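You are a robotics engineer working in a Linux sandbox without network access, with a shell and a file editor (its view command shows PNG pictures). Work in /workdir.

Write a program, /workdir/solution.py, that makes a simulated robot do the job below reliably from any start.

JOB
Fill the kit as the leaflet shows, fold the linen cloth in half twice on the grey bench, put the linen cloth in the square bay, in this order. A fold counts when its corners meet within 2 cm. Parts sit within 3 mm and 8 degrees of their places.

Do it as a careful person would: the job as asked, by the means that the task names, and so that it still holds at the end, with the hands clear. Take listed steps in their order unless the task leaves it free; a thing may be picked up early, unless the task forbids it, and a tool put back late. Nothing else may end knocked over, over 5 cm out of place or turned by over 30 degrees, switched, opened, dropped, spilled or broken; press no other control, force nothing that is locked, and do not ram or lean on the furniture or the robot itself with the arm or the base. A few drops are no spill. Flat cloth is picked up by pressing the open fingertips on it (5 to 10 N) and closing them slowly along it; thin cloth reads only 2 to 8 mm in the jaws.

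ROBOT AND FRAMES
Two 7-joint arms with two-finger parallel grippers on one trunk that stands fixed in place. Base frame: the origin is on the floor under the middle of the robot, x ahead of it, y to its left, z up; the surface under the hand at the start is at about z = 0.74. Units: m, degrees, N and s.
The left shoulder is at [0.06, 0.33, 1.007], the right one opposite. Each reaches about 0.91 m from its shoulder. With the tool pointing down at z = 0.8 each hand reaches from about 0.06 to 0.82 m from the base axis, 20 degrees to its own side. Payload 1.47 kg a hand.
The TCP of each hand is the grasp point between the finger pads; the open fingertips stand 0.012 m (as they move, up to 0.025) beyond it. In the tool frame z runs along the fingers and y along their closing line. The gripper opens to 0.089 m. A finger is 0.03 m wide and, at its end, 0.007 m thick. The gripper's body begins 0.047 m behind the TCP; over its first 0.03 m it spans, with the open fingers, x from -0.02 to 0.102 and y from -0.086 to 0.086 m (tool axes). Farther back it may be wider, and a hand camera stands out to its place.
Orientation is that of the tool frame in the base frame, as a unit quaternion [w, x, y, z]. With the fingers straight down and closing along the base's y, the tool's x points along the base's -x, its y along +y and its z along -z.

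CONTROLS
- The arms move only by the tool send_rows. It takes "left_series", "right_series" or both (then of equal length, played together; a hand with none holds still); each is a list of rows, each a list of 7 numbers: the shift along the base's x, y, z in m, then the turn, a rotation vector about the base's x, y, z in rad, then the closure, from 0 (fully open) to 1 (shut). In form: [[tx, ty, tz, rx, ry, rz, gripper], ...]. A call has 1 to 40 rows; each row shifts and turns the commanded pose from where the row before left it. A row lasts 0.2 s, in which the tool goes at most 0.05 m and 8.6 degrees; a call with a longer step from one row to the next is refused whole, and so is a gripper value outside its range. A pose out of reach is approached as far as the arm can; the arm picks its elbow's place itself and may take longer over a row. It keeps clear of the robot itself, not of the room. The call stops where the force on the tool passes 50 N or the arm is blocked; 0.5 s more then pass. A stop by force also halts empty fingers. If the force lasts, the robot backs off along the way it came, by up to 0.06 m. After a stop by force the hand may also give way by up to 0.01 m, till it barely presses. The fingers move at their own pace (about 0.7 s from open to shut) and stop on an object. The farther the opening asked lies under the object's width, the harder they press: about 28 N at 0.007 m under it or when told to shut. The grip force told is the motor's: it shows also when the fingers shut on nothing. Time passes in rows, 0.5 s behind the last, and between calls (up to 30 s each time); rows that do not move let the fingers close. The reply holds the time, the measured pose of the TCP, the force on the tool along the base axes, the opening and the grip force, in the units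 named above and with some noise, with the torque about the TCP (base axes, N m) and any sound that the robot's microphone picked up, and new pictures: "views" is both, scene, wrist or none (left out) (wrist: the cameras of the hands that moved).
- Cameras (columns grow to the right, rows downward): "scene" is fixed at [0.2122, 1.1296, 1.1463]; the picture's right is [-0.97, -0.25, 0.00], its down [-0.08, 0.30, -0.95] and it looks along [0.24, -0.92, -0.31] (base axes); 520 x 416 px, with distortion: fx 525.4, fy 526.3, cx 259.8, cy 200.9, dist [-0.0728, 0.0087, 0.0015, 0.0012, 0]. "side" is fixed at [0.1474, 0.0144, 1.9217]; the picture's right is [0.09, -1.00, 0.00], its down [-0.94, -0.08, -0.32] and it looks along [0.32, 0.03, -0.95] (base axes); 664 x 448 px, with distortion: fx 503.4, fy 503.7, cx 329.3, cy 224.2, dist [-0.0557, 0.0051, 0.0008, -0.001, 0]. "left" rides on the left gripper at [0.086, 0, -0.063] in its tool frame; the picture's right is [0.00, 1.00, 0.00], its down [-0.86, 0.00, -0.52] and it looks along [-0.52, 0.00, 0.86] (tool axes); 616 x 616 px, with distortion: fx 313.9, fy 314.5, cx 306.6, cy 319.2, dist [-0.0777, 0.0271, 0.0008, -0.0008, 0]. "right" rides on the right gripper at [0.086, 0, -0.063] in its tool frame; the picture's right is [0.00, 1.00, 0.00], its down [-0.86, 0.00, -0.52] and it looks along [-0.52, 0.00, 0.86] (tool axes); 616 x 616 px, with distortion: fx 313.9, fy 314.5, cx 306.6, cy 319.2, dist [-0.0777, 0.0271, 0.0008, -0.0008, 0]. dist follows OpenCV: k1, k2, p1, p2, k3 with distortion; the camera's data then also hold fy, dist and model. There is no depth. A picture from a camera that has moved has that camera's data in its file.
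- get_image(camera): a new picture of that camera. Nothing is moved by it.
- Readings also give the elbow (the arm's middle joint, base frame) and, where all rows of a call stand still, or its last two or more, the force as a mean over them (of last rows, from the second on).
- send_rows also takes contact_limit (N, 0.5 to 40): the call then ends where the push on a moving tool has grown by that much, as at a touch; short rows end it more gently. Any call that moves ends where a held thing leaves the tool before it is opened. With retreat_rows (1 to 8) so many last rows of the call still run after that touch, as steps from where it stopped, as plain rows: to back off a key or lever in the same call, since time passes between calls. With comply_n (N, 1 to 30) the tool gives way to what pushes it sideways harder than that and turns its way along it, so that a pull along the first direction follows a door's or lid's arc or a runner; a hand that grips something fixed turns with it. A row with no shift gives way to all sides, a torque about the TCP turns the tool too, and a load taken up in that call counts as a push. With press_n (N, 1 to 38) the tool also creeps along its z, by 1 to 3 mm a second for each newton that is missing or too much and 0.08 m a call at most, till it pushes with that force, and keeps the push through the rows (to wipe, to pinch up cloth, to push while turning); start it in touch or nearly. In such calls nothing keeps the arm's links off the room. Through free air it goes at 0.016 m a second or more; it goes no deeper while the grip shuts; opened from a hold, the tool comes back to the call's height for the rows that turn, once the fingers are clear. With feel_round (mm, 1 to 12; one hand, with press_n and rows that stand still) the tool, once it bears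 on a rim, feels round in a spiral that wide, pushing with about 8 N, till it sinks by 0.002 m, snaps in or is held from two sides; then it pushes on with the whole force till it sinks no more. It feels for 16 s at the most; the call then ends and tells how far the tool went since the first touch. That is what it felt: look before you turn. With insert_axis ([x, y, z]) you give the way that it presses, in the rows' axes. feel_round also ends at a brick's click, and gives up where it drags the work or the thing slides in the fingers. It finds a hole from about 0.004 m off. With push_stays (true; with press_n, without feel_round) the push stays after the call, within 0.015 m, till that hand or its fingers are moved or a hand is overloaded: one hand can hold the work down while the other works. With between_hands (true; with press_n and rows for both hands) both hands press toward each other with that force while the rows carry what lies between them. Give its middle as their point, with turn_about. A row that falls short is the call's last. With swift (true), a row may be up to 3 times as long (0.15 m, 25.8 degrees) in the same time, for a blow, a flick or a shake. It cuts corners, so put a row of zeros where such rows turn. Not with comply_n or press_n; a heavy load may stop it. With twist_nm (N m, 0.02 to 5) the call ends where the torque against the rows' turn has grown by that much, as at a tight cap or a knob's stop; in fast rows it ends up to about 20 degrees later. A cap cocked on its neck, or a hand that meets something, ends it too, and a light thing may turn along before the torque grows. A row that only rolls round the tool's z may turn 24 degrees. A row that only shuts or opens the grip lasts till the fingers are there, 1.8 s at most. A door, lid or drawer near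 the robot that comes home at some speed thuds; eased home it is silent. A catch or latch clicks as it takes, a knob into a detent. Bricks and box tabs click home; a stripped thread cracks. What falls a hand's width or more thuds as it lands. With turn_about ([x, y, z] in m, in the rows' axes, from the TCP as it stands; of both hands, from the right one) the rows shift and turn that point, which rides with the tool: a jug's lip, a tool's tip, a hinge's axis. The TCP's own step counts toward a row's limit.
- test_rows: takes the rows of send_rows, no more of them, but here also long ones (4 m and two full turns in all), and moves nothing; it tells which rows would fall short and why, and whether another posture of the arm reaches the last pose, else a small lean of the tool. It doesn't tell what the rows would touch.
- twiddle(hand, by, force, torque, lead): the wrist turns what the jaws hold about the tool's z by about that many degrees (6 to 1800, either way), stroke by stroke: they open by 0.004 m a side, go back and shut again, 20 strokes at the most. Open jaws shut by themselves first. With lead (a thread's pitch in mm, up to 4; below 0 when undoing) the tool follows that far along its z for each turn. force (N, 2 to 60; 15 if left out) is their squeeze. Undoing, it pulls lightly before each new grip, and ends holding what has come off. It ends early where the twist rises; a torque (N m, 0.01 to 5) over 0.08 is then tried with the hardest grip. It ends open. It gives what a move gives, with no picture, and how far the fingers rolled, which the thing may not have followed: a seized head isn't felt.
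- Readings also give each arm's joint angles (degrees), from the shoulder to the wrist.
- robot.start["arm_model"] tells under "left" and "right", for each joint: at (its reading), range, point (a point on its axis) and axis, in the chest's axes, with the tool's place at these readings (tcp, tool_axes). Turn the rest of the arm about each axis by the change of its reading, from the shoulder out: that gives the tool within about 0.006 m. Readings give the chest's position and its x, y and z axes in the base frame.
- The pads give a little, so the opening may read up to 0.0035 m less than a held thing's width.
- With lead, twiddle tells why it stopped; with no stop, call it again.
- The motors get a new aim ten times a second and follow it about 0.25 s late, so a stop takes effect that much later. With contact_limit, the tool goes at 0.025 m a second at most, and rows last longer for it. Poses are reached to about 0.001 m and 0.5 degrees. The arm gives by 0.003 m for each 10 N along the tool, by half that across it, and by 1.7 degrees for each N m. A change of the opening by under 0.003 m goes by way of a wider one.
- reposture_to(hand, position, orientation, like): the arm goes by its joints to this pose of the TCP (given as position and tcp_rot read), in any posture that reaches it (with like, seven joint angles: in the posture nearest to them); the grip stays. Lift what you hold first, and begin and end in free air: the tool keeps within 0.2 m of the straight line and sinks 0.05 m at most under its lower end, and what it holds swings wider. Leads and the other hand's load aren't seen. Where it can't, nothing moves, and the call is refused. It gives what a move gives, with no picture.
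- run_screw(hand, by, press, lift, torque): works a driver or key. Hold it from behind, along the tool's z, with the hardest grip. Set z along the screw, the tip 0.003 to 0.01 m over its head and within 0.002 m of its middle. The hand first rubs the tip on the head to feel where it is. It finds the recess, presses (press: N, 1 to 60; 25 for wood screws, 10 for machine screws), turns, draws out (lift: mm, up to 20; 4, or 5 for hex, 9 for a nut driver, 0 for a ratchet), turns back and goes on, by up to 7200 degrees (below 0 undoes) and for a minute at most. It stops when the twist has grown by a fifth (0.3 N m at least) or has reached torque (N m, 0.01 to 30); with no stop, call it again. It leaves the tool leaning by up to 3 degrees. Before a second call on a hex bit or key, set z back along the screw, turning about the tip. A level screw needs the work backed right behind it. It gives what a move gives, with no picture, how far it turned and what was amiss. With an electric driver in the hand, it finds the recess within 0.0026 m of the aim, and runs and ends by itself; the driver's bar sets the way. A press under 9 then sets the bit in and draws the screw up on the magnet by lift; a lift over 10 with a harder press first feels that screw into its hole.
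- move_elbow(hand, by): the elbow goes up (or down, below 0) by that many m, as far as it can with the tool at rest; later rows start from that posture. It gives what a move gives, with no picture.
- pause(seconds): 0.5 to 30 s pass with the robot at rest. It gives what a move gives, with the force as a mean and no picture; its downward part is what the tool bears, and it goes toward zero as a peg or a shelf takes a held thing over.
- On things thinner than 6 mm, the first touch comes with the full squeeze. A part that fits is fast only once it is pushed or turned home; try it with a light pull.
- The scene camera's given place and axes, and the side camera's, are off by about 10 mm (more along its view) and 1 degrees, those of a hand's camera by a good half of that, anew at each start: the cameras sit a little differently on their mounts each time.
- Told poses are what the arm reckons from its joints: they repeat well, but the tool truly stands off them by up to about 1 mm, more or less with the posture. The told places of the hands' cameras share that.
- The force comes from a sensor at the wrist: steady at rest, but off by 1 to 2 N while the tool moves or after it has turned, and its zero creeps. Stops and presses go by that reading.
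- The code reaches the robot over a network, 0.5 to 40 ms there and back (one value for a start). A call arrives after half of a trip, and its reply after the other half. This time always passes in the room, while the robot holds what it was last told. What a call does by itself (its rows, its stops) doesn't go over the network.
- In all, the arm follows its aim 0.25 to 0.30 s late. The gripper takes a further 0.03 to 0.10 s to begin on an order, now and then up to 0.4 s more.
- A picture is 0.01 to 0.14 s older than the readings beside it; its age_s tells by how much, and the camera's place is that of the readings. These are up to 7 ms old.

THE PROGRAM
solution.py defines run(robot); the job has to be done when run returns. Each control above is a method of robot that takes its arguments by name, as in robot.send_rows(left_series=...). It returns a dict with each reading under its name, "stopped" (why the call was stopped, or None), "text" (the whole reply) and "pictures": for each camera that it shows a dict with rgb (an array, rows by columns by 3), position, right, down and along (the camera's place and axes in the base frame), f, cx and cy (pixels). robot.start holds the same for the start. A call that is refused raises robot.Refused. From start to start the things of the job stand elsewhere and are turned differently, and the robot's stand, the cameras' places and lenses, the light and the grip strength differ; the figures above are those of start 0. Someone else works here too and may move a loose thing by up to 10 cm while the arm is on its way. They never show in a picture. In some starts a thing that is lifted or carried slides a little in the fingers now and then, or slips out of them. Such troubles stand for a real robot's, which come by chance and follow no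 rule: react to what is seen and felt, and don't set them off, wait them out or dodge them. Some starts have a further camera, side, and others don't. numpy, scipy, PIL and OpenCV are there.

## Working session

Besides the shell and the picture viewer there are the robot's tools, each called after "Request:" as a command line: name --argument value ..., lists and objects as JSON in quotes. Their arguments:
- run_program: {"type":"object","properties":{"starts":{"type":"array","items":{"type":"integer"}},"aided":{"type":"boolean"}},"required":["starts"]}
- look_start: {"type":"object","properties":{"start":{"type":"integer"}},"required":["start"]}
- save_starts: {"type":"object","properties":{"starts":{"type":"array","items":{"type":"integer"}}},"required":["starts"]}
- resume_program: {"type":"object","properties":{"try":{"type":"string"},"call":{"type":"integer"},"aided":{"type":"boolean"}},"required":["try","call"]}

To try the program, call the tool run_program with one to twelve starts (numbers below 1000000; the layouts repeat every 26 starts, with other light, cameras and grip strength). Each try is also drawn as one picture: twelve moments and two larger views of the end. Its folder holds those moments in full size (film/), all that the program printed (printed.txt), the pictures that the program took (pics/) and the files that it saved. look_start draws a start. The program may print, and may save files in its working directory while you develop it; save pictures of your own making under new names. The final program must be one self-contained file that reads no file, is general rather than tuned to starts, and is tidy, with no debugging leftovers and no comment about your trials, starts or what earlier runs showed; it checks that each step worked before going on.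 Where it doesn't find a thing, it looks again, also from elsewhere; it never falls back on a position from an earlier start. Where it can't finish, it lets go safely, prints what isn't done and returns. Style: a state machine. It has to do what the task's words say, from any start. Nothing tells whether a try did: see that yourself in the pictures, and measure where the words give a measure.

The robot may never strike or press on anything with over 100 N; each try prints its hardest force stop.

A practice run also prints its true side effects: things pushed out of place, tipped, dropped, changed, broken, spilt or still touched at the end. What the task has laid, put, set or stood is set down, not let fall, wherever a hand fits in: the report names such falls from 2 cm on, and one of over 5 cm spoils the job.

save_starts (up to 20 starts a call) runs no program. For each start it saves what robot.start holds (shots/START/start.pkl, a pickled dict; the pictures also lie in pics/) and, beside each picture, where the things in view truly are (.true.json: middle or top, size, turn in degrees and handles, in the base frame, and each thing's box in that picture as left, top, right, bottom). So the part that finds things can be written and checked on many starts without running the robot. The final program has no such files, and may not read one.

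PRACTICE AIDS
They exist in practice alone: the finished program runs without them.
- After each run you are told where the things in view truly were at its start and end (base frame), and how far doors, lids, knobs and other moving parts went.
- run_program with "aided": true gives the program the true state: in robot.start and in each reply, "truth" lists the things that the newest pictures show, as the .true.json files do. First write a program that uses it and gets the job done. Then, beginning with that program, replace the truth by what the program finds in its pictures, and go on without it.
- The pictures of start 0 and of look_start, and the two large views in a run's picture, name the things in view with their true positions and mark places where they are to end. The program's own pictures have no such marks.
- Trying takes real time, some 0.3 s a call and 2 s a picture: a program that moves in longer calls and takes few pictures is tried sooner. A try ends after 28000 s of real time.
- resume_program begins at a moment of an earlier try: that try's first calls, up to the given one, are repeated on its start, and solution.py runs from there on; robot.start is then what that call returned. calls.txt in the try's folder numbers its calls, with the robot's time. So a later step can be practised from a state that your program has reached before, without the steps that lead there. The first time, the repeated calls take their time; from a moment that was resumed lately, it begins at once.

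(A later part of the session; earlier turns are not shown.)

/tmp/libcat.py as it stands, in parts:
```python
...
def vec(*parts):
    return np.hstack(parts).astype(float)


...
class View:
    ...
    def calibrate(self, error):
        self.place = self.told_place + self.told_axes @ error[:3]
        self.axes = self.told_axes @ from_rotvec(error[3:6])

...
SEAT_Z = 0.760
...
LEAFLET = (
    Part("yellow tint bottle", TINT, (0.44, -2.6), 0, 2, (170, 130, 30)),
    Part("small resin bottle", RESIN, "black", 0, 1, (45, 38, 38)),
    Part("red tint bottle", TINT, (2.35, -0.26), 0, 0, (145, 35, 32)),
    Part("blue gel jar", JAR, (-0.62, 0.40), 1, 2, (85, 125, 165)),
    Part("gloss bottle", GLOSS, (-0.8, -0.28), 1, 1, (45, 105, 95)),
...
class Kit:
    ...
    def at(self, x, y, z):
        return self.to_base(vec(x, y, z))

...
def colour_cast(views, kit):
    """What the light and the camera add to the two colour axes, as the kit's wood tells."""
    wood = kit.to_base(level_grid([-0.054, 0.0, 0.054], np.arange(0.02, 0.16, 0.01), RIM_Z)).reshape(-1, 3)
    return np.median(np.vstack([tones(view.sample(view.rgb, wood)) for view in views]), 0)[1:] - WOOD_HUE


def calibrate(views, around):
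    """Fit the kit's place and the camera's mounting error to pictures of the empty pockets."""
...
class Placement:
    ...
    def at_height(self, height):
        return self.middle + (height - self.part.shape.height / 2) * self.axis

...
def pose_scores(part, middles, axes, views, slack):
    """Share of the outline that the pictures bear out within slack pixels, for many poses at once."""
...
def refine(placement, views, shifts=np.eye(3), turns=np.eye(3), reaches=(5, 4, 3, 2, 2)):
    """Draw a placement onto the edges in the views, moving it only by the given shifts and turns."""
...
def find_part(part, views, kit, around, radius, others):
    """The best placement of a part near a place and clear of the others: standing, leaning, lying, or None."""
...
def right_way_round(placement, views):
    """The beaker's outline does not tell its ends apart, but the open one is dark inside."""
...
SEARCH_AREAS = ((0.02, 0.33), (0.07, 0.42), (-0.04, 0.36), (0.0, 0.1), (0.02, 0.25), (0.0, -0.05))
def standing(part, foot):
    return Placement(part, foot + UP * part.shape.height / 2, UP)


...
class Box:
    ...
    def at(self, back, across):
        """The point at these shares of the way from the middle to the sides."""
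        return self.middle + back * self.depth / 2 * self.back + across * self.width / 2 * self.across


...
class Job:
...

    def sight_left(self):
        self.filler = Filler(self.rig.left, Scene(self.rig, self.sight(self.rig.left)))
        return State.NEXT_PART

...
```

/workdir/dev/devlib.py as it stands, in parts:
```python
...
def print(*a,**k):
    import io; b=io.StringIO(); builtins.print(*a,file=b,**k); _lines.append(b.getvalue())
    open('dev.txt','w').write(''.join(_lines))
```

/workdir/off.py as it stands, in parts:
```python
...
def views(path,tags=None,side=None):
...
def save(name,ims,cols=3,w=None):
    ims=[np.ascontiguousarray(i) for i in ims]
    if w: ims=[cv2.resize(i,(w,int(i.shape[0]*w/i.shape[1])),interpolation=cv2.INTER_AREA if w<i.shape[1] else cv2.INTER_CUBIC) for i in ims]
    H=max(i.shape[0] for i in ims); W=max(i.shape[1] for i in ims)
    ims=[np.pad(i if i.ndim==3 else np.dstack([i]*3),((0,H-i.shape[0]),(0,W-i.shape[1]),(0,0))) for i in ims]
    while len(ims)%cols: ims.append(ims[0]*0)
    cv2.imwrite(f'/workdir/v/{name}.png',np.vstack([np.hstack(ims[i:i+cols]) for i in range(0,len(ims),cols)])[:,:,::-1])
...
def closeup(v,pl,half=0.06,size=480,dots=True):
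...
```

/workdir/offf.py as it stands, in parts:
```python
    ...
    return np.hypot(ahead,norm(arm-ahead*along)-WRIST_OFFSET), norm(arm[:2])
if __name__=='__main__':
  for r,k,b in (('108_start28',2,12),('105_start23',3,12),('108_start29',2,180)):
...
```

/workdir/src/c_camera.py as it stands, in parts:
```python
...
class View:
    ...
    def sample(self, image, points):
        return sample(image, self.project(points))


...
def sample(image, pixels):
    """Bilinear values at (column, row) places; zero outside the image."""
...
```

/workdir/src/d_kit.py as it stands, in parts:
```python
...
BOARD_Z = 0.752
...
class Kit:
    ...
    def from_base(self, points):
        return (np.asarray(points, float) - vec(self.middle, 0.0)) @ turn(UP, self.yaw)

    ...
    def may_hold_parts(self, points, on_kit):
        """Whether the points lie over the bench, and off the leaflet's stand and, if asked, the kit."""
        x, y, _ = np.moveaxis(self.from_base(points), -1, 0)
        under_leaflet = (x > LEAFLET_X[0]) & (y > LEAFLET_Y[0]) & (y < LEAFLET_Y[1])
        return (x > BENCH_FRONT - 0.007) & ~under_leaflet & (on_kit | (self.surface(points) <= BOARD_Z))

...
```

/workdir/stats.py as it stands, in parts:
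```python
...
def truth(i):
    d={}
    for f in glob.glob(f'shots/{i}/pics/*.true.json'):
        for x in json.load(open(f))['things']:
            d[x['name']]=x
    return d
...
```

```bash
cd /workdir && cat src/g_filler.py; sed -n 1,63p src/f_plan.py; sed -n 86,158p src/f_plan.py; cat runs/113_start69/dev.txt runs/113_start74/dev.txt | cut -c1-150
```

```text
# --------------------------------------------------------------------------
# Filling the kit
# --------------------------------------------------------------------------

SEARCH_AREAS = ((0.02, 0.33), (0.07, 0.42), (-0.04, 0.36), (0.0, 0.1), (0.02, 0.25), (0.0, -0.05))


def standing(part, foot):
    return Placement(part, foot + UP * part.shape.height / 2, UP)


class Filler:
    """The steps by which one hand brings a part into its pocket."""

    def __init__(self, hand, scene):
        self.hand, self.scene, self.kit = hand, scene, scene.kit
        self.grip, self.target, self.shunned = None, None, []
        self.seated, self.lost_at = set(), None
        self.areas = itertools.cycle(SEARCH_AREAS)

    def seat(self, part):
        return standing(part, self.kit.at(*part.pocket, SEAT_Z))

    def parking(self, part):
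        """A free place in the bay, where a part can stand to be gripped anew."""
        others = self.scene.obstacles(without=part)
        feet = [self.kit.at(*(vec(BAY_MIDDLE) + shift), FLOOR_Z) for shift in itertools.product((0, -0.04, 0.04), repeat=2)]
        return standing(part, max(feet, key=lambda foot: min(0.07, norm(others - foot).min())))

    def lose(self, part, place):
        self.scene.placements.pop(part, None)
        self.lost_at = place

    def go(self, goal):
        self.hand.move(*self.scene.route(self.hand, goal, self.grip))

    def look_from(self, ways):
        views = []
        for way in ways:
            way.closure = 0.0
            self.go(way)
            views.append(self.hand.look())
        return views

    def survey(self):
        """Look over an area from three sides and note where the missing parts are."""
        around = self.kit.at(*next(self.areas), BOARD_Z) if self.lost_at is None else vec(self.lost_at[:2], BOARD_Z)
        self.lost_at, known = None, self.scene.placements
        views = self.look_from(self.scene.viewpoints(self.hand, around, 0.33, 3))
        for least in (SURE_SCORE, SEEN_SCORE):
            for part in LEAFLET:
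                placement = None if part in known else find_part(part, views, self.kit, around, 0.24, known.values())
                if placement and placement.score > least:
                    known[part] = placement

    def check_seat(self, part, views):
        """Measure a part that should sit in its pocket, and note whether it does."""
        seat = self.seat(part)
        freedom = (np.eye(3), np.eye(3)) if len(views) > 1 else (np.eye(3)[:2], [])
        seen = right_way_round(refine(replace(seat, part=part.sunk), views, *freedom), views)
        self.seated.discard(part)
        if seen.score > STILL_THERE_SCORE and norm(seen.middle - seat.middle) < 0.004 and seen.tilt < 7.0:
            self.seated.add(part)
            self.scene.placements[part] = seat
        return part in self.seated

    def inspect(self, part):
        """Measure a part from close by; it is forgotten if it is no longer there."""
        known = self.scene.placements
        views = self.look_from(self.scene.viewpoints(self.hand, known[part].middle, 0.17, 2, part))
        place = known.pop(part).middle
        if not self.check_seat(part, views):
            placement = find_part(part, views, self.kit, place, 0.05, known.values())
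            if placement is None:
                self.lose(part, place)
                raise Trouble(f"the {part.name} is not where it was")
            known[part] = placement

    def check_neighbours(self, view, part):
        """Raise if a loose part that is in plain view no longer shows at its place."""
        for other in list(self.scene.placements.values()):
            rest = [p for p in self.scene.placements.values() if p is not other]
            sight = unit(view.place - other.middle)
            covered = any((p.middle - other.middle) @ sight > 0 and
                          norm(np.cross(p.skin() - other.middle, sight)).min() < 0.02 for p in rest)
            in_view = outline(other.part.shape, other.middle, other.axis, view)[2].mean() > 0.85
            if other.part != part and in_view and not covered and other.part not in self.seated:
                if refine(other, [view], np.eye(3)[:2], [], (6, 4, 3)).score < 0.7 * STILL_THERE_SCORE:
                    self.lose(other.part, other.middle)
                    raise Trouble(f"the {other.part.name} has moved")

    def pick(self, part):
        hand, source, width = self.hand, self.scene.placements[part], 2 * part.shape.radius
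        targets = [(0.0, self.seat(part))]
        if norm(source.middle - self.parking(part).middle) > 0.03 or source.tilt > 8.0:
            targets.append((4.0, self.parking(part)))
        grip, position, frame, opening, self.target = self.scene.plan_move(hand, source, targets, self.shunned)
        self.go(Way(position + APPROACH * UP, frame, closure_for(opening + 0.02)))
        view = hand.look()
        seen = refine(source, [view], np.eye(3)[:2], [], (6, 4, 3, 2))
        if seen.score < STILL_THERE_SCORE or norm(seen.middle - source.middle) > 0.004:
            self.shunned.append(frame)
            raise Trouble(f"the {part.name} has moved")
        self.check_neighbours(view, part)
        self.shunned.append(frame)
        position = position + seen.middle - source.middle
        hand.move(Way(position + APPROACH * UP, closure=closure_for(opening), rows=2))
        if hand.move(Way(position, step=0.01), contact_limit=6.0):
            raise Trouble(f"the fingers met something beside the {part.name}")
        hand.move(Way(closure=closure_for(width - 0.003), rows=3), Way(closure=1.0))
        if not width - 0.006 < hand.opening < width + 0.003:
            hand.move(Way(closure=closure_for(opening), rows=3))
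            raise Trouble(f"the fingers missed the {part.name}")
        self.grip, self.shunned = grip, []
        del self.scene.placements[part]
        hand.move(Way(position + 0.01 * UP, rows=2), Way(position + 0.04 * UP, rows=2))
        self.check_hold()

    def holds(self):
        return self.grip is not None and self.hand.opening > 0.5 * self.grip.part.shape.radius

    def check_hold(self):
        if not self.holds():
            raise Trouble(f"the {self.grip.part.name} slipped out")

    def hover(self):
        """Carry the held part over its target and measure the pockets anew; gives the pose in which it sits there."""
        hand, part = self.hand, self.grip.part
        _, position, frame, _ = self.scene.best_approach(hand, self.grip, self.target, [2 * part.shape.radius + RELEASE_GAP])
        if position is None:
            raise Trouble(f"no way to set the {part.name} down")
        self.go(Way(position + (APPROACH - 0.005) * UP, frame))
        self.check_hold()
        view = hand.look()
        hidden = [self.grip.held(view.tool_position, view.tool_frame), *self.scene.placements.values()]
        return position + pocket_shift(view, [p for p in LEAFLET if p not in self.seated], self.kit, [p.skin() for p in hidden]), frame

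    def put(self):
        """Set the held part down at its target; on a pocket's rim it feels round for the way in."""
        def is_down():
            return hand.position[2] < position[2] + 0.005

        hand, part = self.hand, self.grip.part
        into_pocket = np.allclose(self.target.middle, self.seat(part).middle)
        position, frame = self.hover()
        hand.move(Way(vec(position[:2], hand.position[2]), frame), Way(position + 0.02 * UP, step=0.015), Way())
        touched = hand.move(Way(position - 0.01 * UP, step=0.0025), contact_limit=4.0)
        for feeling in ({}, {"feel_round": 4.0}):
            if into_pocket and not is_down():
                hand.move(Way(rows=6), press_n=8.0, insert_axis=[0.0, 0.0, -1.0], **feeling)
        self.check_hold()
        if not touched or (into_pocket and not is_down()):
            raise Trouble(f"the {part.name} did not come down to its place")
        self.let_go()
        if into_pocket and not self.check_seat(part, [hand.look()]):
            raise Trouble(f"the {part.name} does not show in its pocket")

    def let_go(self):
        hand, part = self.hand, self.grip.part
        hand.move(Way(closure=closure_for(2 * part.shape.radius + RELEASE_GAP)), Way(rows=2))
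        self.scene.placements[part], self.grip = self.target, None
        hand.move(Way(hand.position + 0.02 * UP, step=0.01), Way(hand.position + APPROACH * UP, step=0.025),
                  Way(closure=0.2, rows=2))

    def set_down(self):
        """Stand the held part in the bay or, failing that, on whatever is below it."""
        self.target = self.parking(self.grip.part)
        with suppress(Trouble):
            self.put()
        if self.grip:
            with suppress(Trouble):
                self.hand.move(Way(vec(self.hand.position[:2], BENCH_Z), step=0.005), contact_limit=4.0)
            self.let_go()

    def rise(self):
        """Lift the hand straight out of whatever it is in."""
        if self.hand.position[2] < RIM_Z + 0.11:
            self.hand.move(Way(self.hand.position + 0.05 * UP, step=0.015))

    def check_kit(self):
        views = self.look_from(self.scene.viewpoints(self.hand, self.kit.at(0.0, 0.09, RIM_Z), 0.24, 3))
        return all([self.check_seat(part, views) for part in LEAFLET])


# --------------------------------------------------------------------------
# Planning grips and routes
# --------------------------------------------------------------------------

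APPROACH = 0.07
BERTH = 0.012
RELEASE_GAP = 0.008
PEDESTAL_RADIUS = 0.075


@dataclass
class Grip:
    """How a part sits in the fingers: its middle and its axis in the tool frame."""
    part: Part
    middle: np.ndarray
    axis: np.ndarray

    @classmethod
    def of(cls, placement, position, frame):
        return cls(placement.part, (placement.middle - position) @ frame, placement.axis @ frame)

    def held(self, position, frame):
        return Placement(self.part, position + frame @ self.middle, frame @ self.axis)

    def tool_pose(self, placement, closing):
        """The pose of the tool that holds a placement, with the fingers closing along a direction."""
        def basis(side, axis):
            side = unit(side - (side @ axis) * axis)
            return np.column_stack([np.cross(side, axis), side, axis])

        frame = basis(closing, placement.axis) @ basis(vec(0, 1, 0), self.axis).T
        return placement.middle - frame @ self.middle, frame


def possible_grips(part):
    """Grips with what speaks against each, the best first."""
    shape, grips = part.shape, []
    for (rank, (height, depth)), cant, aside in itertools.product(
            enumerate(shape.holds), (0, 15, -15, 30, -30, 45, -45, 58, -58), (0.0, 0.008, -0.008)):
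        if cant or not aside:
            axis = vec(np.sin(np.radians(cant)), 0.0, -np.cos(np.radians(cant)))
            point = vec(aside, 0.0, tip_beyond(2 * shape.radius) - depth / 1000.0)
            middle = point + (shape.height / 2 - height / 1000.0) * axis
            grips.append((abs(cant) / 15.0 + 0.4 * rank + 60.0 * abs(aside), Grip(part, middle, axis)))
    return sorted(grips, key=lambda grip: grip[0])


class Scene:
    """What stands on the bench, as far as it is known, and how to get past it."""

    def __init__(self, rig, kit):
        self.kit, self.placements = kit, {}
        sheet = [kit.at(np.interp(z, (BOARD_Z, LEAFLET_TOP), LEAFLET_X) + back, y, z)
                 for y in np.linspace(*LEAFLET_Y, 22) for z in np.linspace(BOARD_Z, LEAFLET_TOP, 18)
                 for back in (-0.005, 0.015)]
        pedestals = [vec(hand.shoulder[:2], z) + PEDESTAL_RADIUS * circle(16)
                     for hand in (rig.left, rig.right) for z in np.arange(0.75, 1.08, 0.025)]
        wall = [kit.at(x, BENCH_END - 0.005, z) for x in np.arange(-0.3, 0.5, 0.025) for z in np.arange(0.75, 1.4, 0.025)]
        self.fixtures = np.vstack([sheet, *pedestals, wall])

    def obstacles(self, without=None):
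        return np.vstack([self.fixtures, *(p.skin() for p in self.placements.values() if p.part != without)])

                if effort < best[0]:
                    gaps = np.array([self.gaps(position + lift * UP, frame, opening, obstacles)
                                     for lift in (0.0, 0.015, 0.03)]).min(0)
                    cost = effort + 0.6 * narrower + 4.0 * ramp(gaps[0], 0.012, 0.0) ** 2
                    if gaps[0] > 0.001 and gaps[1] > 0.001 and cost < best[0]:
                        best = cost, position, frame, opening
        return best

    def plan_move(self, hand, source, targets, shunned):
        """The grip, the tool's pose and opening at the source, and the target of the best move.

        Targets come with what speaks against each."""
        width, best = 2 * source.part.shape.radius, (np.inf,)
        for drawback, grip in possible_grips(source.part):
            if drawback > best[0] - 0.5:
                break
            cost, *pick = self.best_approach(hand, grip, source, (width + 0.018, width + 0.009), shunned)
            for objection, target in targets:
                if drawback + cost + objection < best[0]:
                    total = drawback + cost + objection + self.best_approach(hand, grip, target, [width + RELEASE_GAP])[0]
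                    best = min(best, (total, grip, *pick, target), key=lambda plan: plan[0])
        if best[0] == np.inf:
            raise Trouble(f"no way to grip the {source.part.name}")
        return best[1:]

    def is_free(self, hand, position, frame, opening, obstacles, grip=None):
        """Whether a pose is in reach, and the hand with what it holds well clear of everything."""
        if hand.reach_margin(position, frame) < 0.0 or min(self.gaps(position, frame, opening, obstacles)) < BERTH:
            return False
        if grip is None:
            return True
        points = grip.held(position, frame).skin()[::3]
        near = obstacles[norm(obstacles - position) < 0.12]
        return min(np.min(points[:, 2] - self.kit.surface(points, 0.01)),
                   norm(near[:, None] - points).min(initial=1.0)) > BERTH

    def route(self, hand, goal, grip=None):
        """Waypoints that lead up, across and down to the goal, as low as is safe."""
        obstacles = self.obstacles(without=grip and grip.part)
        halfway = (hand.position + goal.position) / 2
        detour = halfway + 0.12 * heading(bearing(halfway - hand.shoulder))
        for lift, vias in itertools.product(np.arange(0.0, 0.2, 0.015), ([], [detour])):
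            z = max(hand.position[2], goal.position[2]) + lift
            ways = [Way(vec(hand.position[:2], z)), Way(), *(Way(vec(via[:2], z), step=0.03) for via in vias),
                    Way(vec(goal.position[:2], z), goal.frame, goal.closure, step=0.03), Way()]
            legs = hand.legs(ways)
            if all(self.is_free(hand, position, frame, hand.opening if grip else FULL_OPENING * (1.0 - row[6]),
                                obstacles, grip) for row, position, frame in hand.rows(legs)[legs[0][2]:]):
                return [*ways, goal]
        raise Trouble("no free route")

    def viewpoints(self, hand, target, distance, count, without=None):
        """Free poses from which the camera sees a place along well different lines."""
        obstacles, others, options = self.obstacles(), self.obstacles(without), []
        ends = self.placements[without].axis * (1, 1, 0) if without and without.shape is BEAKER else np.zeros(3)
        for yaw, slant, farther in itertools.product(range(0, 360, 20), (31, 18, 44), (0.0, 0.035, 0.07)):
            way = viewpoint(target, distance + farther, yaw, slant)
            if hand.can_take(way.position, way.frame, 0.02) and self.is_free(hand, way.position, way.frame, FULL_OPENING, obstacles):
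                sight = unit(way.position + way.frame @ CAMERA_PLACE - target)
                ahead = others[(others - target) @ sight > 0.01] - target
                hidden = ramp(norm(np.cross(ahead, sight)).min(initial=1.0), 0.03, 0.0)
                cost = abs(slant - 31) / 26 + farther / 0.07 + (hand.roll(way.position, way.frame) / 130) ** 2 + 2 * hidden
                options.append((cost - 5.0 * abs(sight @ ends), sight, way))
        if not options:
            raise Trouble("no free place to look from")
        chosen = []
        for _ in range(count):
            chosen.append(min(options, key=lambda option: option[0] + sum(
                5.0 * ramp(angle_between(option[1], other[1]), 45.0, 0.0) for other in chosen)))
        ways = sorted((way for _, _, way in chosen), key=lambda way: hand.roll(way.position, way.frame))
        return ways if hand.roll(hand.position, hand.frame) < np.mean([hand.roll(w.position, w.frame) for w in ways]) else ways[::-1]


SIGHT_RIGHT: the kit does not show
  ! 141.5 ['the left tool went since the first touch: [0.0006, 0.0001, -0.0001]']
678 give_up purple gel jar
Not done: the purple gel jar in its pocket, the green gel jar in its pocket, the beige gel jar in its pocket, the pink gel jar in its pocket, the ring
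END 678 elbow-wall 
  ! 139.2 ['stopped in row 12 (left hand): the held thing left the tool; the commanded pose is now the measured one']
PUT_PART: stopped in row 12 (left hand): the held thing left the tool; the commanded pose is now the measured one
139 recover_part red tint bottle
  ! 323.3 ['the left tool went since the first touch: [-0.0008, 0.001, -0.0107]']
INSPECT_PART: the beige gel jar is not where it was
337 recover_part beige gel jar
PICK_PART: the fingers missed the ring mould
457 recover_part ring mould
521 check_kit
  KIT False xy 1.1 z 0.5 tilt 0
548 check_kit
  KIT False xy 1.1 z 0.5 tilt 0
573 check_kit
  KIT False xy 1.1 z 0.5 tilt 0
598 check_kit
  KIT False xy 1.1 z 0.5 tilt 0
623 check_kit
  KIT False xy 1.1 z 0.5 tilt 0
649 check_kit
  KIT False xy 1.1 z 0.5 tilt 0
674 check_kit
  KIT False xy 1.1 z 0.5 tilt 0
699 check_kit
  KIT False xy 1.1 z 0.5 tilt 0
724 give_up
Not done: the first fold, the second fold, the cloth in the bay
END 724 elbow-wall 
```

```bash
cd /workdir && cat src/e_parts.py; sed -n 60,120p off.py
```

```text
# --------------------------------------------------------------------------
# Finding the parts
# --------------------------------------------------------------------------

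STILL_THERE_SCORE = 0.4
SEEN_SCORE = 0.52
SURE_SCORE = 0.65
SIDE, END, DISC = range(3)


@dataclass
class Placement:
    """A part with the middle and the direction of its axis."""
    part: Part
    middle: np.ndarray
    axis: np.ndarray
    score: float = 0.0

    @property
    def tilt(self):
        return angle_between(self.axis, UP)

    def at_height(self, height):
        return self.middle + (height - self.part.shape.height / 2) * self.axis

    def core(self):
        return self.at_height(np.linspace(0.2, 0.8, 5)[:, None] * self.part.shape.height)

    def skin(self):
        return skin(self.part.shape, self.middle, self.axis)


def likeness(tone, hue):
    """How well tones fit a hue, from 0 to 1."""
    brightness, colour = tone[..., 0], tone[..., 1:]
    if hue == "black":
        return ramp(brightness, -0.6, -1.05) * ramp(norm(colour - (0.2, -0.3)), 0.75, 0.45)
    if hue == "white":
        return ramp(brightness, -0.6, -0.1) * ramp(norm(colour), 0.45, 0.25)
    if hue == "pale":
        return ramp(brightness, -1.2, -0.7) * ramp(norm(colour), 0.9, 0.5)
    along = colour @ unit(hue)
    across = abs(colour @ unit((-hue[1], hue[0])))
    return ramp(along / norm(hue), 0.2, 0.5) * ramp(across - 0.12 * along * (1.0 + np.minimum(along, 1.5)), 0.16, 0.0)


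def crosswise(axes):
    first = unit(np.cross(axes, [0.37, 0.84, 0.4]))
    return first, np.cross(axes, first)


def skin(shape, middles, axes):
    """Points all over the surface of a part."""
    rings = np.array([(height, radius) for low, wide, high, narrow, _ in shape.bands for height, radius in
                      np.linspace((low, wide), (high, narrow), 2 + int((high - low) / 8))]) / 1000.0
    first, second = crosswise(axes)
    local = (circle(16)[:, None] * rings[:, 1, None] + UP * (rings[:, 0, None] - shape.height / 2)).reshape(-1, 3)
    return middles[..., None, :] + local @ np.stack([first, second, axes], -2)


@lru_cache(maxsize=None)
def outline_pattern(shape):
    """For each point of a part's outline: kind, height, radius, angle, its band's middle height, finish."""
    rows = []
    for low, wide, high, narrow, finish in shape.bands:
        count = max(2, int((high - low) / 4))
        for share, angle in itertools.product((np.arange(count) + 0.5) / count, (-90, 90)):
            rows.append((SIDE, low + share * (high - low), wide + share * (narrow - wide), angle, (low + high) / 2, finish))
        for height, radius in ((low, wide), (high, narrow)):
            rows += [(END, height, radius, angle, (low + high) / 2, finish)
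                     for angle in np.linspace(-90, 90, 2 + int(radius / 1.6))[1:-1]]
    for height, radius, finish in shape.discs:
        rows += [(DISC, height, radius, angle, height, finish) for angle in np.arange(0, 360, 240 / radius)]
    kind, height, radius, angle, band, finish = np.array(rows).T
    half = shape.height / 2
    return kind, height / 1000 - half, radius / 1000, np.radians(angle), band / 1000 - half, finish


@lru_cache(maxsize=None)
def edge_table(shape):
    """Which points of the outline are edges, for sines of the viewing elevation from -1 to 1."""
    kind, height, radius, angle, band, finish = (column[:, None] for column in outline_pattern(shape))
    rings = np.vstack([np.linspace((low, wide, (low + high) / 2, look), (high, narrow, (low + high) / 2, look), 30)
                       for low, wide, high, narrow, look in shape.bands])
    ring_height, ring_band = rings[:, [0, 2]].T / 1000.0 - shape.height / 2
    ring_radius, table = rings[:, 1] / 1000.0, []
    for up in np.linspace(-1.0, 1.0, 41):
        toward = np.where(kind == END, -np.sign(height - band) * np.sign(up), 1.0) * np.cos(angle) * radius
        along = ((height - ring_height) * np.sqrt(1.0 - up * up) - toward * up) / (ring_radius * abs(up) + 0.001)
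        inside = (np.hypot(radius * np.sin(angle) / ring_radius, along) < 0.97) & (abs(ring_band - band) > 1e-6)
        covered = inside & ((rings[:, 3] == finish) | ((ring_band - band) * up > 0.0))
        table.append(np.where(kind[:, 0] == DISC, up > 0.2, ~covered.any(1)))
    return np.array(table)


def outline(shape, middles, axes, view):
    """Points of a part's outline in a view, one-pixel steps out of it, and which of them may show."""
    kind, height, radius, angle, band, _ = outline_pattern(shape)
    sight = (view.place - middles)[..., None, :]
    toward, axes = unit(sight), axes[..., None, :]
    from_above = np.sum(toward * axes, -1)
    front = unit(toward - from_above[..., None] * axes + 1e-9)
    flip = np.where(kind == END, -np.sign(height - band) * np.sign(from_above), 1.0)
    radial = (flip * np.cos(angle))[..., None] * front + np.sin(angle)[:, None] * np.cross(axes, front)
    points = middles[..., None, :] + height[:, None] * axes + radius[:, None] * radial
    tangent = np.where((kind == SIDE)[:, None], axes, np.cross(axes, radial))
    outward = unit(np.cross(tangent, view.place - points))
    spread = (height - band)[:, None] * axes + radius[:, None] * radial
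    outward *= (np.sign(np.sum(outward * spread, -1)) * norm(view.place - points) / view.focal[0])[..., None]
    shown = edge_table(shape)[np.round(20 * from_above[..., 0] + 20).astype(int)] & (view.sample(view.clear, points) > 0.99)
    return points, outward, shown


def edge_fit(part, inside, outside):
    """How well the tones on both sides fit the outline's points, which run along the last but one axis."""
    finish = outline_pattern(part.shape)[5]
    own, pale = likeness(inside, part.hue), likeness(inside, "pale")
    fits = np.select([finish == OWN, finish == PALE], [own, 0.8 * pale], np.maximum(own, 0.6 * pale))
    return fits * np.tanh(norm(inside - outside) / 0.2)


def pose_scores(part, middles, axes, views, slack):
    """Share of the outline that the pictures bear out within slack pixels, for many poses at once."""
    found, expected = 0.0, 0.25 * edge_table(part.shape).sum(1).mean()
    for view in views:
        points, outward, shown = outline(part.shape, middles, axes, view)
        margin = unit(outward) * np.maximum(slack * norm(outward), 0.0008 * slack)[..., None]
        fits = edge_fit(part, view.sample(view.tones, points - margin), view.sample(view.tones, points + margin))
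        found, expected = found + np.sum(fits * shown, -1), expected + np.sum(shown, -1)
    return found / expected


def edge_offsets(placement, view, reach):
    """The outline's points, their unit normals, the distance of the edge along each, and weights."""
    points, outward, shown = outline(placement.part.shape, placement.middle, placement.axis, view)
    steps = np.arange(-reach - 1.5, reach + 1.51, 0.5)
    pixels = view.project(points + steps[:, None, None] * outward)
    tone, colour = sample(view.tones, pixels), sample(view.smooth, pixels)
    slope = norm(colour[4:-2] - colour[2:-4])
    fits = edge_fit(placement.part, tone[:-6], tone[6:])
    merit = fits * np.sqrt(slope) * np.exp(-0.5 * (steps[3:-3, None] / reach) ** 2)
    best, index = merit.argmax(0), np.arange(len(points))
    near = slope * (abs(np.arange(len(slope))[:, None] - best) <= 2)
    near = np.clip(near - 0.7 * near.max(0), 0.0, None) + 1e-9
    offsets = steps[3:-3] @ near / near.sum(0)
    return points, unit(outward), offsets * norm(outward), fits[best, index] * shown / norm(outward)


def refine(placement, views, shifts=np.eye(3), turns=np.eye(3), reaches=(5, 4, 3, 2, 2)):
    """Draw a placement onto the edges in the views, moving it only by the given shifts and turns."""
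    placement = Placement(placement.part, placement.middle.copy(), placement.axis.copy())
    shifts, turns = np.reshape(shifts, (-1, 3)), np.reshape(turns, (-1, 3))
    for reach in reaches:
        points, normals, offsets, weights = map(np.concatenate, zip(*(edge_offsets(placement, v, reach) for v in views)))
        effect = np.hstack([normals @ shifts.T, np.cross(points - placement.middle, normals) @ turns.T / 0.02])
        step, trust = np.zeros(effect.shape[1]), weights
        for _ in range(4):
            step = np.linalg.solve((effect.T * trust) @ effect + 300.0 * np.eye(len(step)), (effect.T * trust) @ offsets)
            trust = weights / (1.0 + ((offsets - effect @ step) / (0.0002 * reach)) ** 2)
        placement.middle += step[:len(shifts)] @ shifts
        placement.axis = from_rotvec(step[len(shifts):] @ turns / 0.02) @ placement.axis
    placement.score = float(pose_scores(placement.part, placement.middle, placement.axis, views, 1.5))
    return placement


def at_rest(shape, middles, axes, kit):
    """The same middles at the heights at which the parts touch what is under them."""
    points = skin(shape, middles, axes)
    return middles + UP * np.max(kit.surface(points) - points[..., 2], -1)[..., None]


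def coloured_spots(part, views, grid):
    """The places of a grid at which the views best agree on a patch of the part's colour."""
    found, looks = 0.0, 0.0
    for view in views:
        size = 0.3 * part.shape.radius * view.focal[0] / (view.place[2] - RIM_Z)
        stands_out = ramp(norm(blur(view.tones, size) - cv2.blur(view.tones, (int(14 * size),) * 2)), 0.0, 0.4)
        evidence = np.dstack([blur(likeness(view.tones, part.hue) * view.clear, size) * stands_out, view.clear])
        seen = view.sample(evidence.astype(np.float32), grid)
        found, looks = found + np.sqrt(seen[..., 0]), looks + seen[..., 1]
    merit = found / (looks + 0.7)
    peaks = (merit == ndimage.maximum_filter(merit, (9, 9, 99))) & (merit > max(0.15, 0.4 * merit.max()))
    return grid[peaks][np.argsort(-merit[peaks])]


def find_part(part, views, kit, around, radius, others):
    """The best placement of a part near a place and clear of the others: standing, leaning, lying, or None."""
    def possible(fit):
        return kit.may_hold_parts(fit.middle, on_kit) and all(
            norm(other.core()[:, None] - fit.core()).min() > 0.016 for other in others)

    shape, steps = part.shape, np.arange(-radius, radius + 1e-6, 0.004)
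    ground = level_grid(around[0] + steps, around[1] + steps, 0.0)
    ground[..., 2] = kit.surface(ground)
    on_kit = kit.surface(around, 0.06) > BOARD_Z
    ground[~kit.may_hold_parts(ground, on_kit), 2] = 9.0
    grid = ground[:, :, None] + np.arange(0.012, shape.spot / 1000.0 + 0.013, 0.006)[:, None] * UP
    shifts = level_grid(*[np.arange(-0.006, 0.0061, 0.003)] * 2, 0.0).reshape(-1, 1, 3)
    spots, fits = coloured_spots(part, views, grid), []
    for count, families in ((25, [UP[None]]), (8, [0.47 * circle(8) + 0.883 * UP, circle(24)])):
        guesses = []
        for spot, axes in itertools.product(spots[:count], families):
            axes = np.broadcast_to(axes, (len(shifts), *axes.shape))
            middles = at_rest(shape, spot + shifts + (shape.height / 2 - shape.spot / 1000.0) * axes, axes, kit)
            scores = pose_scores(part, middles, axes, views, 2.5)
            best = np.unravel_index(scores.argmax(), scores.shape)
            guesses.append(Placement(part, middles[best], axes[best], scores[best]))
        guesses = sorted(filter(possible, guesses), key=lambda guess: -guess.score)[:3]
        fits += filter(possible, (settled(guess, views, kit) for guess in guesses))
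        best = max(fits, key=lambda fit: fit.score, default=None)
        if best and best.score > SEEN_SCORE:
            spots = [best.at_height(shape.spot / 1000.0), *spots[:0 if best.score > SURE_SCORE else None]]
    return right_way_round(best, views) if best and best.score > SEEN_SCORE else None


def right_way_round(placement, views):
    """The beaker's outline does not tell its ends apart, but the open one is dark inside."""
    if placement.part.shape.discs != BEAKER.discs:
        return placement
    ring, votes = circle(16)[:, :2] @ np.array(crosswise(placement.axis)), 0.0
    for view in views:
        side = np.sign((view.place - placement.middle) @ placement.axis)
        end = placement.middle + side * placement.axis * BEAKER.height / 2
        rim, inside = (np.median(view.sample(view.tones, end + share * BEAKER.radius * ring)[:, 0]) for share in (0.9, 0.45))
        votes += side * (rim - inside - 0.25) * ramp(abs(unit(view.place - end) @ placement.axis), 0.2, 0.6)
    return replace(placement, axis=-placement.axis) if votes < 0.0 else placement


def settled(guess, views, kit):
    """Refine a guess; a part that is nearly upright stands flat on what is under it."""
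    fit = refine(guess, views)
    if fit.tilt < 12.0:
        foot = vec(fit.middle[:2], kit.surface(fit.middle))
        upright = Placement(fit.part, foot + UP * fit.part.shape.height / 2, UP)
        return refine(upright, views, np.eye(3)[:2], [], (3, 2, 2))
    fit.score -= 20.0 * max(0.0, abs(at_rest(fit.part.shape, fit.middle, fit.axis, kit)[2] - fit.middle[2]) - 0.004)
    if fit.tilt < 70.0 and np.ptp(kit.surface(fit.skin(), 0.002)) == 0.0:
        fit.score -= 0.15
    return fit


    cast=colour_cast(W[-5:],kit); T={}
    for v in V:
        if v.hand.side=='left': v.hand.colour_cast=cast
        T.update(v.truth); v.all=dict(T)
    return V,kit
def P(n): return [q for q in LEAFLET if q.name.startswith(n)][0]
def closeup(v,pl,half=0.06,size=480,dots=True):
    c=v.project(pl.middle); r=half*v.focal[0]/((pl.middle-v.place)@v.axes[:,2]); k=size/(2*r)
    M=np.array([[k,0,size/2-k*c[0]],[0,k,size/2-k*c[1]]]); im=cv2.warpAffine(v.rgb,M,(size,size),flags=cv2.INTER_CUBIC)
    if dots:
        pts,out,sh=outline(pl.part.shape,pl.middle,pl.axis,v)
        f=edge_fit(pl.part,*(v.sample(v.tones,pts+w*out) for w in(-1.5,1.5)))
        for q,ff in zip(v.project(pts[sh]),f[sh]): cv2.circle(im,tuple((M@[*q,1]).round().astype(int)),2,(int(255*(1-ff)),int(255*ff),0),-1)
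    return im

def top(v,c,half=0.16,cell=0.001,z=0.741,marks=True):
    s=-np.arange(-half,half,cell); g=level_grid(c[0]+s,c[1]+s,z); im=v.sample(v.rgb,g).copy()
    if marks and 'linen cloth' in v.truth:
        for i,q in enumerate(v.truth['linen cloth']['own_corners']):
            r=v.on_level(v.project(np.array(q)),z); p=(int(round((c[1]+half-r[1])/cell)),int(round((c[0]+half-r[0])/cell)))
            cv2.circle(im,p,2,(255,0,0),-1); cv2.putText(im,str(i),(p[0]+5,p[1]),0,0.45,(255,255,0),1)
    return im

def kit_of(run):
    for v in views(run):
        if 'class kit' in v.truth: return Kit(np.array(v.truth['class kit']['centre'][:2]),0.0)
def drawmap(cl,v,half=0.16,cell=0.0008,text='',least=0.15):
    m=cl.map; c=m.middle; im=top(v,c,half,cell); f=lambda r:(int(round((c[1]+half-r[1])/cell)),int(round((c[0]+half-r[0])/cell)))
    for q in m.outline[::3]: cv2.circle(im,f(q),0,(0,255,0),-1)
    for k in cl.corners:
        if k.score>least:
            col=(0,255,255) if k.striped else (255,0,255)
            for e in k.edges: cv2.line(im,f(k.tip),f(k.tip+0.015*e),col,1)
            cv2.putText(im,f'{k.score*100:.0f}/{(k.tip[2]-BENCH_Z)*1000:.0f}',f(k.tip-0.014*k.inward+[-0.004,0.02,0]),0,0.45,col,1)
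    cv2.putText(im,text,(5,20),0,0.6,(255,255,0),2)
    return im
def pplan(p,kit):
    d=lambda s:tuple(s.attitude.tolist())
    c=p.course
    return 'none' if c is None else f"cost {p.cost:.1f} back {bearing(c.back):.0f} n{len(c.path)} c{c.cost:.1f} end {kit.from_base(c.path[-2])[:2].round(2)} {[(d(a),d(b)) for a,b in zip(p.takes,p.carries)]}"

def loadrun(r):
    V=views(r); cal=eval([l for l in open(f'/workdir/runs/{r}/dev.txt') if l.startswith('CAL')][0][4:]); kit=Kit(np.array(cal[0]),cal[1])
    for v in V: v.hand.colour_cast=np.array(cal[3])
    return V,kit
```

```bash
cd /workdir && cat > t2.py <<'EOF'
from off import *
import itertools as it
def load(r):
    V=views(r,side='left'); W=[v for v in V if v.tag.startswith('sight_left')][-5:]
    K=np.array(W[1].truth['class kit']['centre']); kit,err=calibrate(W,K+[0,0.09,0])
    for v in W: v.calibrate(err)
    cast=colour_cast(W,kit)
    for v in V: v.hand.colour_cast=cast
    return V,kit
if __name__=='__main__':
    V,kit=load('113_start74')
    print([(k,len(list(g))) for k,g in it.groupby(v.tag for v in V)][-14:])
    C=[v for v in V if v.tag.startswith('check_kit')][:3]
    for p in LEAFLET:
        seat=standing(p,kit.at(*p.pocket,SEAT_Z)); s=right_way_round(refine(replace(seat,part=p.sunk),C),C)
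        print(p.name,round(s.score,2),((s.middle-seat.middle)*1000).round(1),round(s.tilt,1))
    V9,kit9=load('113_start69')
    print([(k,len(list(g))) for k,g in it.groupby(v.tag for v in V9)])
    T={}
    for v in V9: T.update(v.truth)
    print(T['purple gel jar'], kit9.middle)
    S=[v for v in V9 if 'purple' in v.tag]
    save('a',[v.rgb for v in C+S[:3]],3,500)
EOF
./py t2.py
```

```text
[('check_kit', 3), ('inspect_part pink gel jar', 2), ('check_kit', 3), ('inspect_part pink gel jar', 2), ('check_kit', 3), ('inspect_part pink gel jar', 2), ('check_kit', 3), ('inspect_part pink gel jar', 2), ('check_kit', 3), ('inspect_part pink gel jar', 2), ('check_kit', 3), ('inspect_part pink gel jar', 2), ('check_kit', 3), ('inspect_part pink gel jar', 2)]
yellow tint bottle 0.73 [ 0.  -0.4  0.1] 1.5
small resin bottle 0.68 [ 0.1 -1.  -0.3] 0.8
red tint bottle 0.57 [ 0.5 -0.9  0.3] 0.7
blue gel jar 0.54 [ 0.2 -0.9 -0.5] 0.7
gloss bottle 0.51 [-0.3 -1.1 -0.2] 0.6
purple gel jar 0.48 [ 0.1 -1.5 -0.8] 1.1
green gel jar 0.67 [ 0.1 -0.8 -0.3] 0.2
beige gel jar 0.57 [ 0.7 -0.  -0.2] 0.7
pink gel jar 0.37 [-0.2 -1.7 -0.7] 1.8
ring mould 0.61 [-0.2 -1.1 -0.2] 0.8
mixing beaker 0.94 [ 0.4 -1.7 -0.6] 2.5
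[('sight_left', 5), ('search_parts yellow tint bottle', 9), ('pick_part yellow tint bottle', 1), ('put_part yellow tint bottle', 2), ('search_parts small resin bottle', 9), ('pick_part small resin bottle', 1), ('put_part small resin bottle', 2), ('search_parts red tint bottle', 9), ('pick_part red tint bottle', 1), ('put_part red tint bottle', 2), ('search_parts blue gel jar', 9), ('inspect_part blue gel jar', 2), ('pick_part blue gel jar', 1), ('put_part blue gel jar', 2), ('search_parts gloss bottle', 9), ('inspect_part gloss bottle', 2), ('pick_part gloss bottle', 1), ('put_part gloss bottle', 2), ('search_parts purple gel jar', 42)]
{'name': 'purple gel jar', 'centre': [0.668, 0.34, 0.766], 'size': [0.034, 0.034, 0.029], 'yaw': 169.0, 'tilt': 0, 'foot_top_z': [0.752, 0.781]} [0.5612 0.1271]
```

View /workdir/v/a.png

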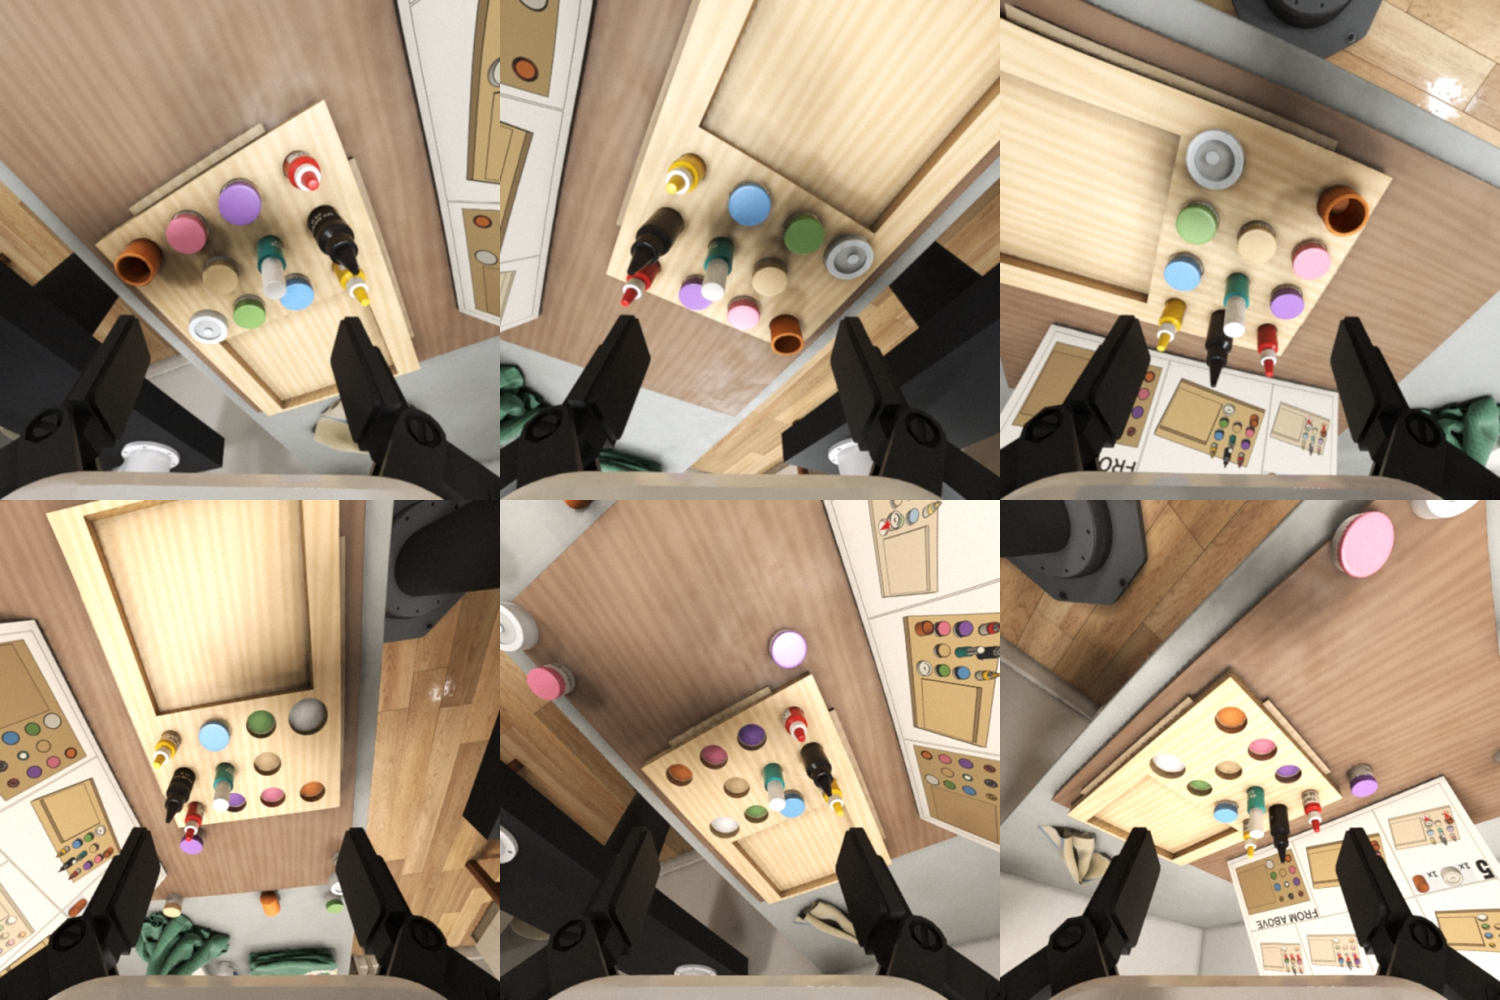

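```bash
cd /workdir && cat > t3.py <<'EOF'
from t2 import *
V,kit=load('113_start69'); p=P('purple'); S=[v for v in V if 'purple' in v.tag]
pl=standing(p,vec(0.668,0.34,0.752)); ims=[]
print(p.hue, kit.from_base(pl.middle), kit.may_hold_parts(pl.middle,False))
for k in range(0,18,3):
    W=S[k:k+3]; s=refine(pl,W,np.eye(3)[:2],[],(3,2,2)); ar=kit.at(*SEARCH_AREAS[(15+k//3)%6],BOARD_Z)
    f=find_part(p,W,kit,ar,0.24,[])
    print(k,round(s.score,2),[round(float(pose_scores(p,s.middle,s.axis,[v],1.5)),2) for v in W],[v.sample(v.tones,pl.at_height(0.029)[None]).round(2) for v in W],f and (f.middle,f.score))
    ims+=[closeup(v,s,0.04,200) for v in W]
save('a',ims,9)
EOF
./py t3.py; sed -n 1,107p src/c_camera.py | grep -n -B2 -A22 "def tones"; grep -n "Part(" src/d_kit.py; grep -n -A8 "def may_hold_parts" src/d_kit.py
```

```text
(0.6, 0.92) [0.1067 0.2129 0.7665] True
0 0.23 [0.22, 0.04, 0.31] [array([[0.09, 0.74, 0.72]], dtype=float32), array([[ 0.41,  0.18, -0.04]], dtype=float32), array([[0.24, 0.71, 0.63]], dtype=float32)] None
3 0.39 [0.42, 0.41, 0.22] [array([[0.16, 0.73, 0.71]], dtype=float32), array([[-0.12,  0.75,  0.74]], dtype=float32), array([[0.06, 0.71, 0.68]], dtype=float32)] None
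6 0.26 [0.16, 0.35, 0.1] [array([[-0.12,  1.11,  0.62]], dtype=float32), array([[0.21, 0.69, 0.62]], dtype=float32), array([[0., 0., 0.]], dtype=float32)] None
9 0.36 [0.44, 0.43, 0.08] [array([[0.13, 0.71, 0.7 ]], dtype=float32), array([[0.2 , 0.71, 0.68]], dtype=float32), array([[0.16, 0.54, 0.33]], dtype=float32)] None
12 0.47 [0.38, 0.47, 0.4] [array([[0.26, 0.67, 0.63]], dtype=float32), array([[0.18, 0.74, 0.72]], dtype=float32), array([[0.15, 0.72, 0.67]], dtype=float32)] None
15 0.47 [0.43, 0.5, 0.31] [array([[0.13, 0.74, 0.7 ]], dtype=float32), array([[0.15, 0.71, 0.69]], dtype=float32), array([[0.25, 0.62, 0.54]], dtype=float32)] None
73-
74-    @cached_property
75:    def tones(self):
76-        """The picture in tones(), less the colour cast and its general brightness."""
77-        picture = tones(self.smooth)
78-        level = np.percentile(picture[::4, ::4, 0][self.clear[::4, ::4] > 0], 65)
79-        return picture - np.float32([level, *self.hand.colour_cast])
80-
81-    def sample(self, image, points):
82-        return sample(image, self.project(points))
83-
84-
85:def tones(rgb):
86-    """Brightness and two colour axes, in which a colour cast is a mere offset."""
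87-    red, green, blue = np.moveaxis(np.log(np.asarray(rgb, np.float32) + 12.0), -1, 0)
88-    return np.stack([(red + green + blue) / 3.0, 2.0 * (red - green), 2.0 * (blue - green)], -1)
89-
90-
91-def ramp(values, zero_at, one_at):
92-    return np.clip((values - zero_at) / (one_at - zero_at), 0.0, 1.0)
93-
94-
95-def blur(image, sigma):
96-    return cv2.GaussianBlur(image, (0, 0), sigma)
97-
98-
99-def sample(image, pixels):
100-    """Bilinear values at (column, row) places; zero outside the image."""
101-    flat = np.asarray(pixels, np.float32).reshape(-1, 2)
102-    padded = np.zeros((-(-len(flat) // 1024), 1024, 2), np.float32)
103-    padded.reshape(-1, 2)[:len(flat)] = flat
104-    values = cv2.remap(image, padded, None, cv2.INTER_LINEAR)
105-    return values.reshape(-1, *image.shape[2:])[:len(flat)].reshape(np.shape(pixels)[:-1] + image.shape[2:])
106-
107-
79:    Part("yellow tint bottle", TINT, (0.44, -2.6), 0, 2, (170, 130, 30)),
80:    Part("small resin bottle", RESIN, "black", 0, 1, (45, 38, 38)),
81:    Part("red tint bottle", TINT, (2.35, -0.26), 0, 0, (145, 35, 32)),
82:    Part("blue gel jar", JAR, (-0.62, 0.40), 1, 2, (85, 125, 165)),
83:    Part("gloss bottle", GLOSS, (-0.8, -0.28), 1, 1, (45, 105, 95)),
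84:    Part("purple gel jar", JAR, (0.60, 0.92), 1, 0, (120, 75, 145)),
85:    Part("green gel jar", JAR, (-0.39, -0.95), 2, 2, (100, 130, 65)),
86:    Part("beige gel jar", JAR, (0.24, -0.48), 2, 1, (160, 130, 90)),
87:    Part("pink gel jar", JAR, (0.77, 0.21), 2, 0, (180, 95, 110)),
88:    Part("ring mould", MOULD, "white", 3, 2, (160, 150, 140)),
89:    Part("mixing beaker", BEAKER, (1.45, -1.85), 3, 0, (160, 85, 35)),
108:    def may_hold_parts(self, points, on_kit):
109-        """Whether the points lie over the bench, and off the leaflet's stand and, if asked, the kit."""
110-        x, y, _ = np.moveaxis(self.from_base(points), -1, 0)
111-        under_leaflet = (x > LEAFLET_X[0]) & (y > LEAFLET_Y[0]) & (y < LEAFLET_Y[1])
112-        return (x > BENCH_FRONT - 0.007) & ~under_leaflet & (on_kit | (self.surface(points) <= BOARD_Z))
113-
114-    def surface(self, points, margin=0.0):
115-        """Height of what is under the points, with each step moved outward by margin."""
116-        x, y, _ = np.moveaxis(self.from_base(points), -1, 0)
```

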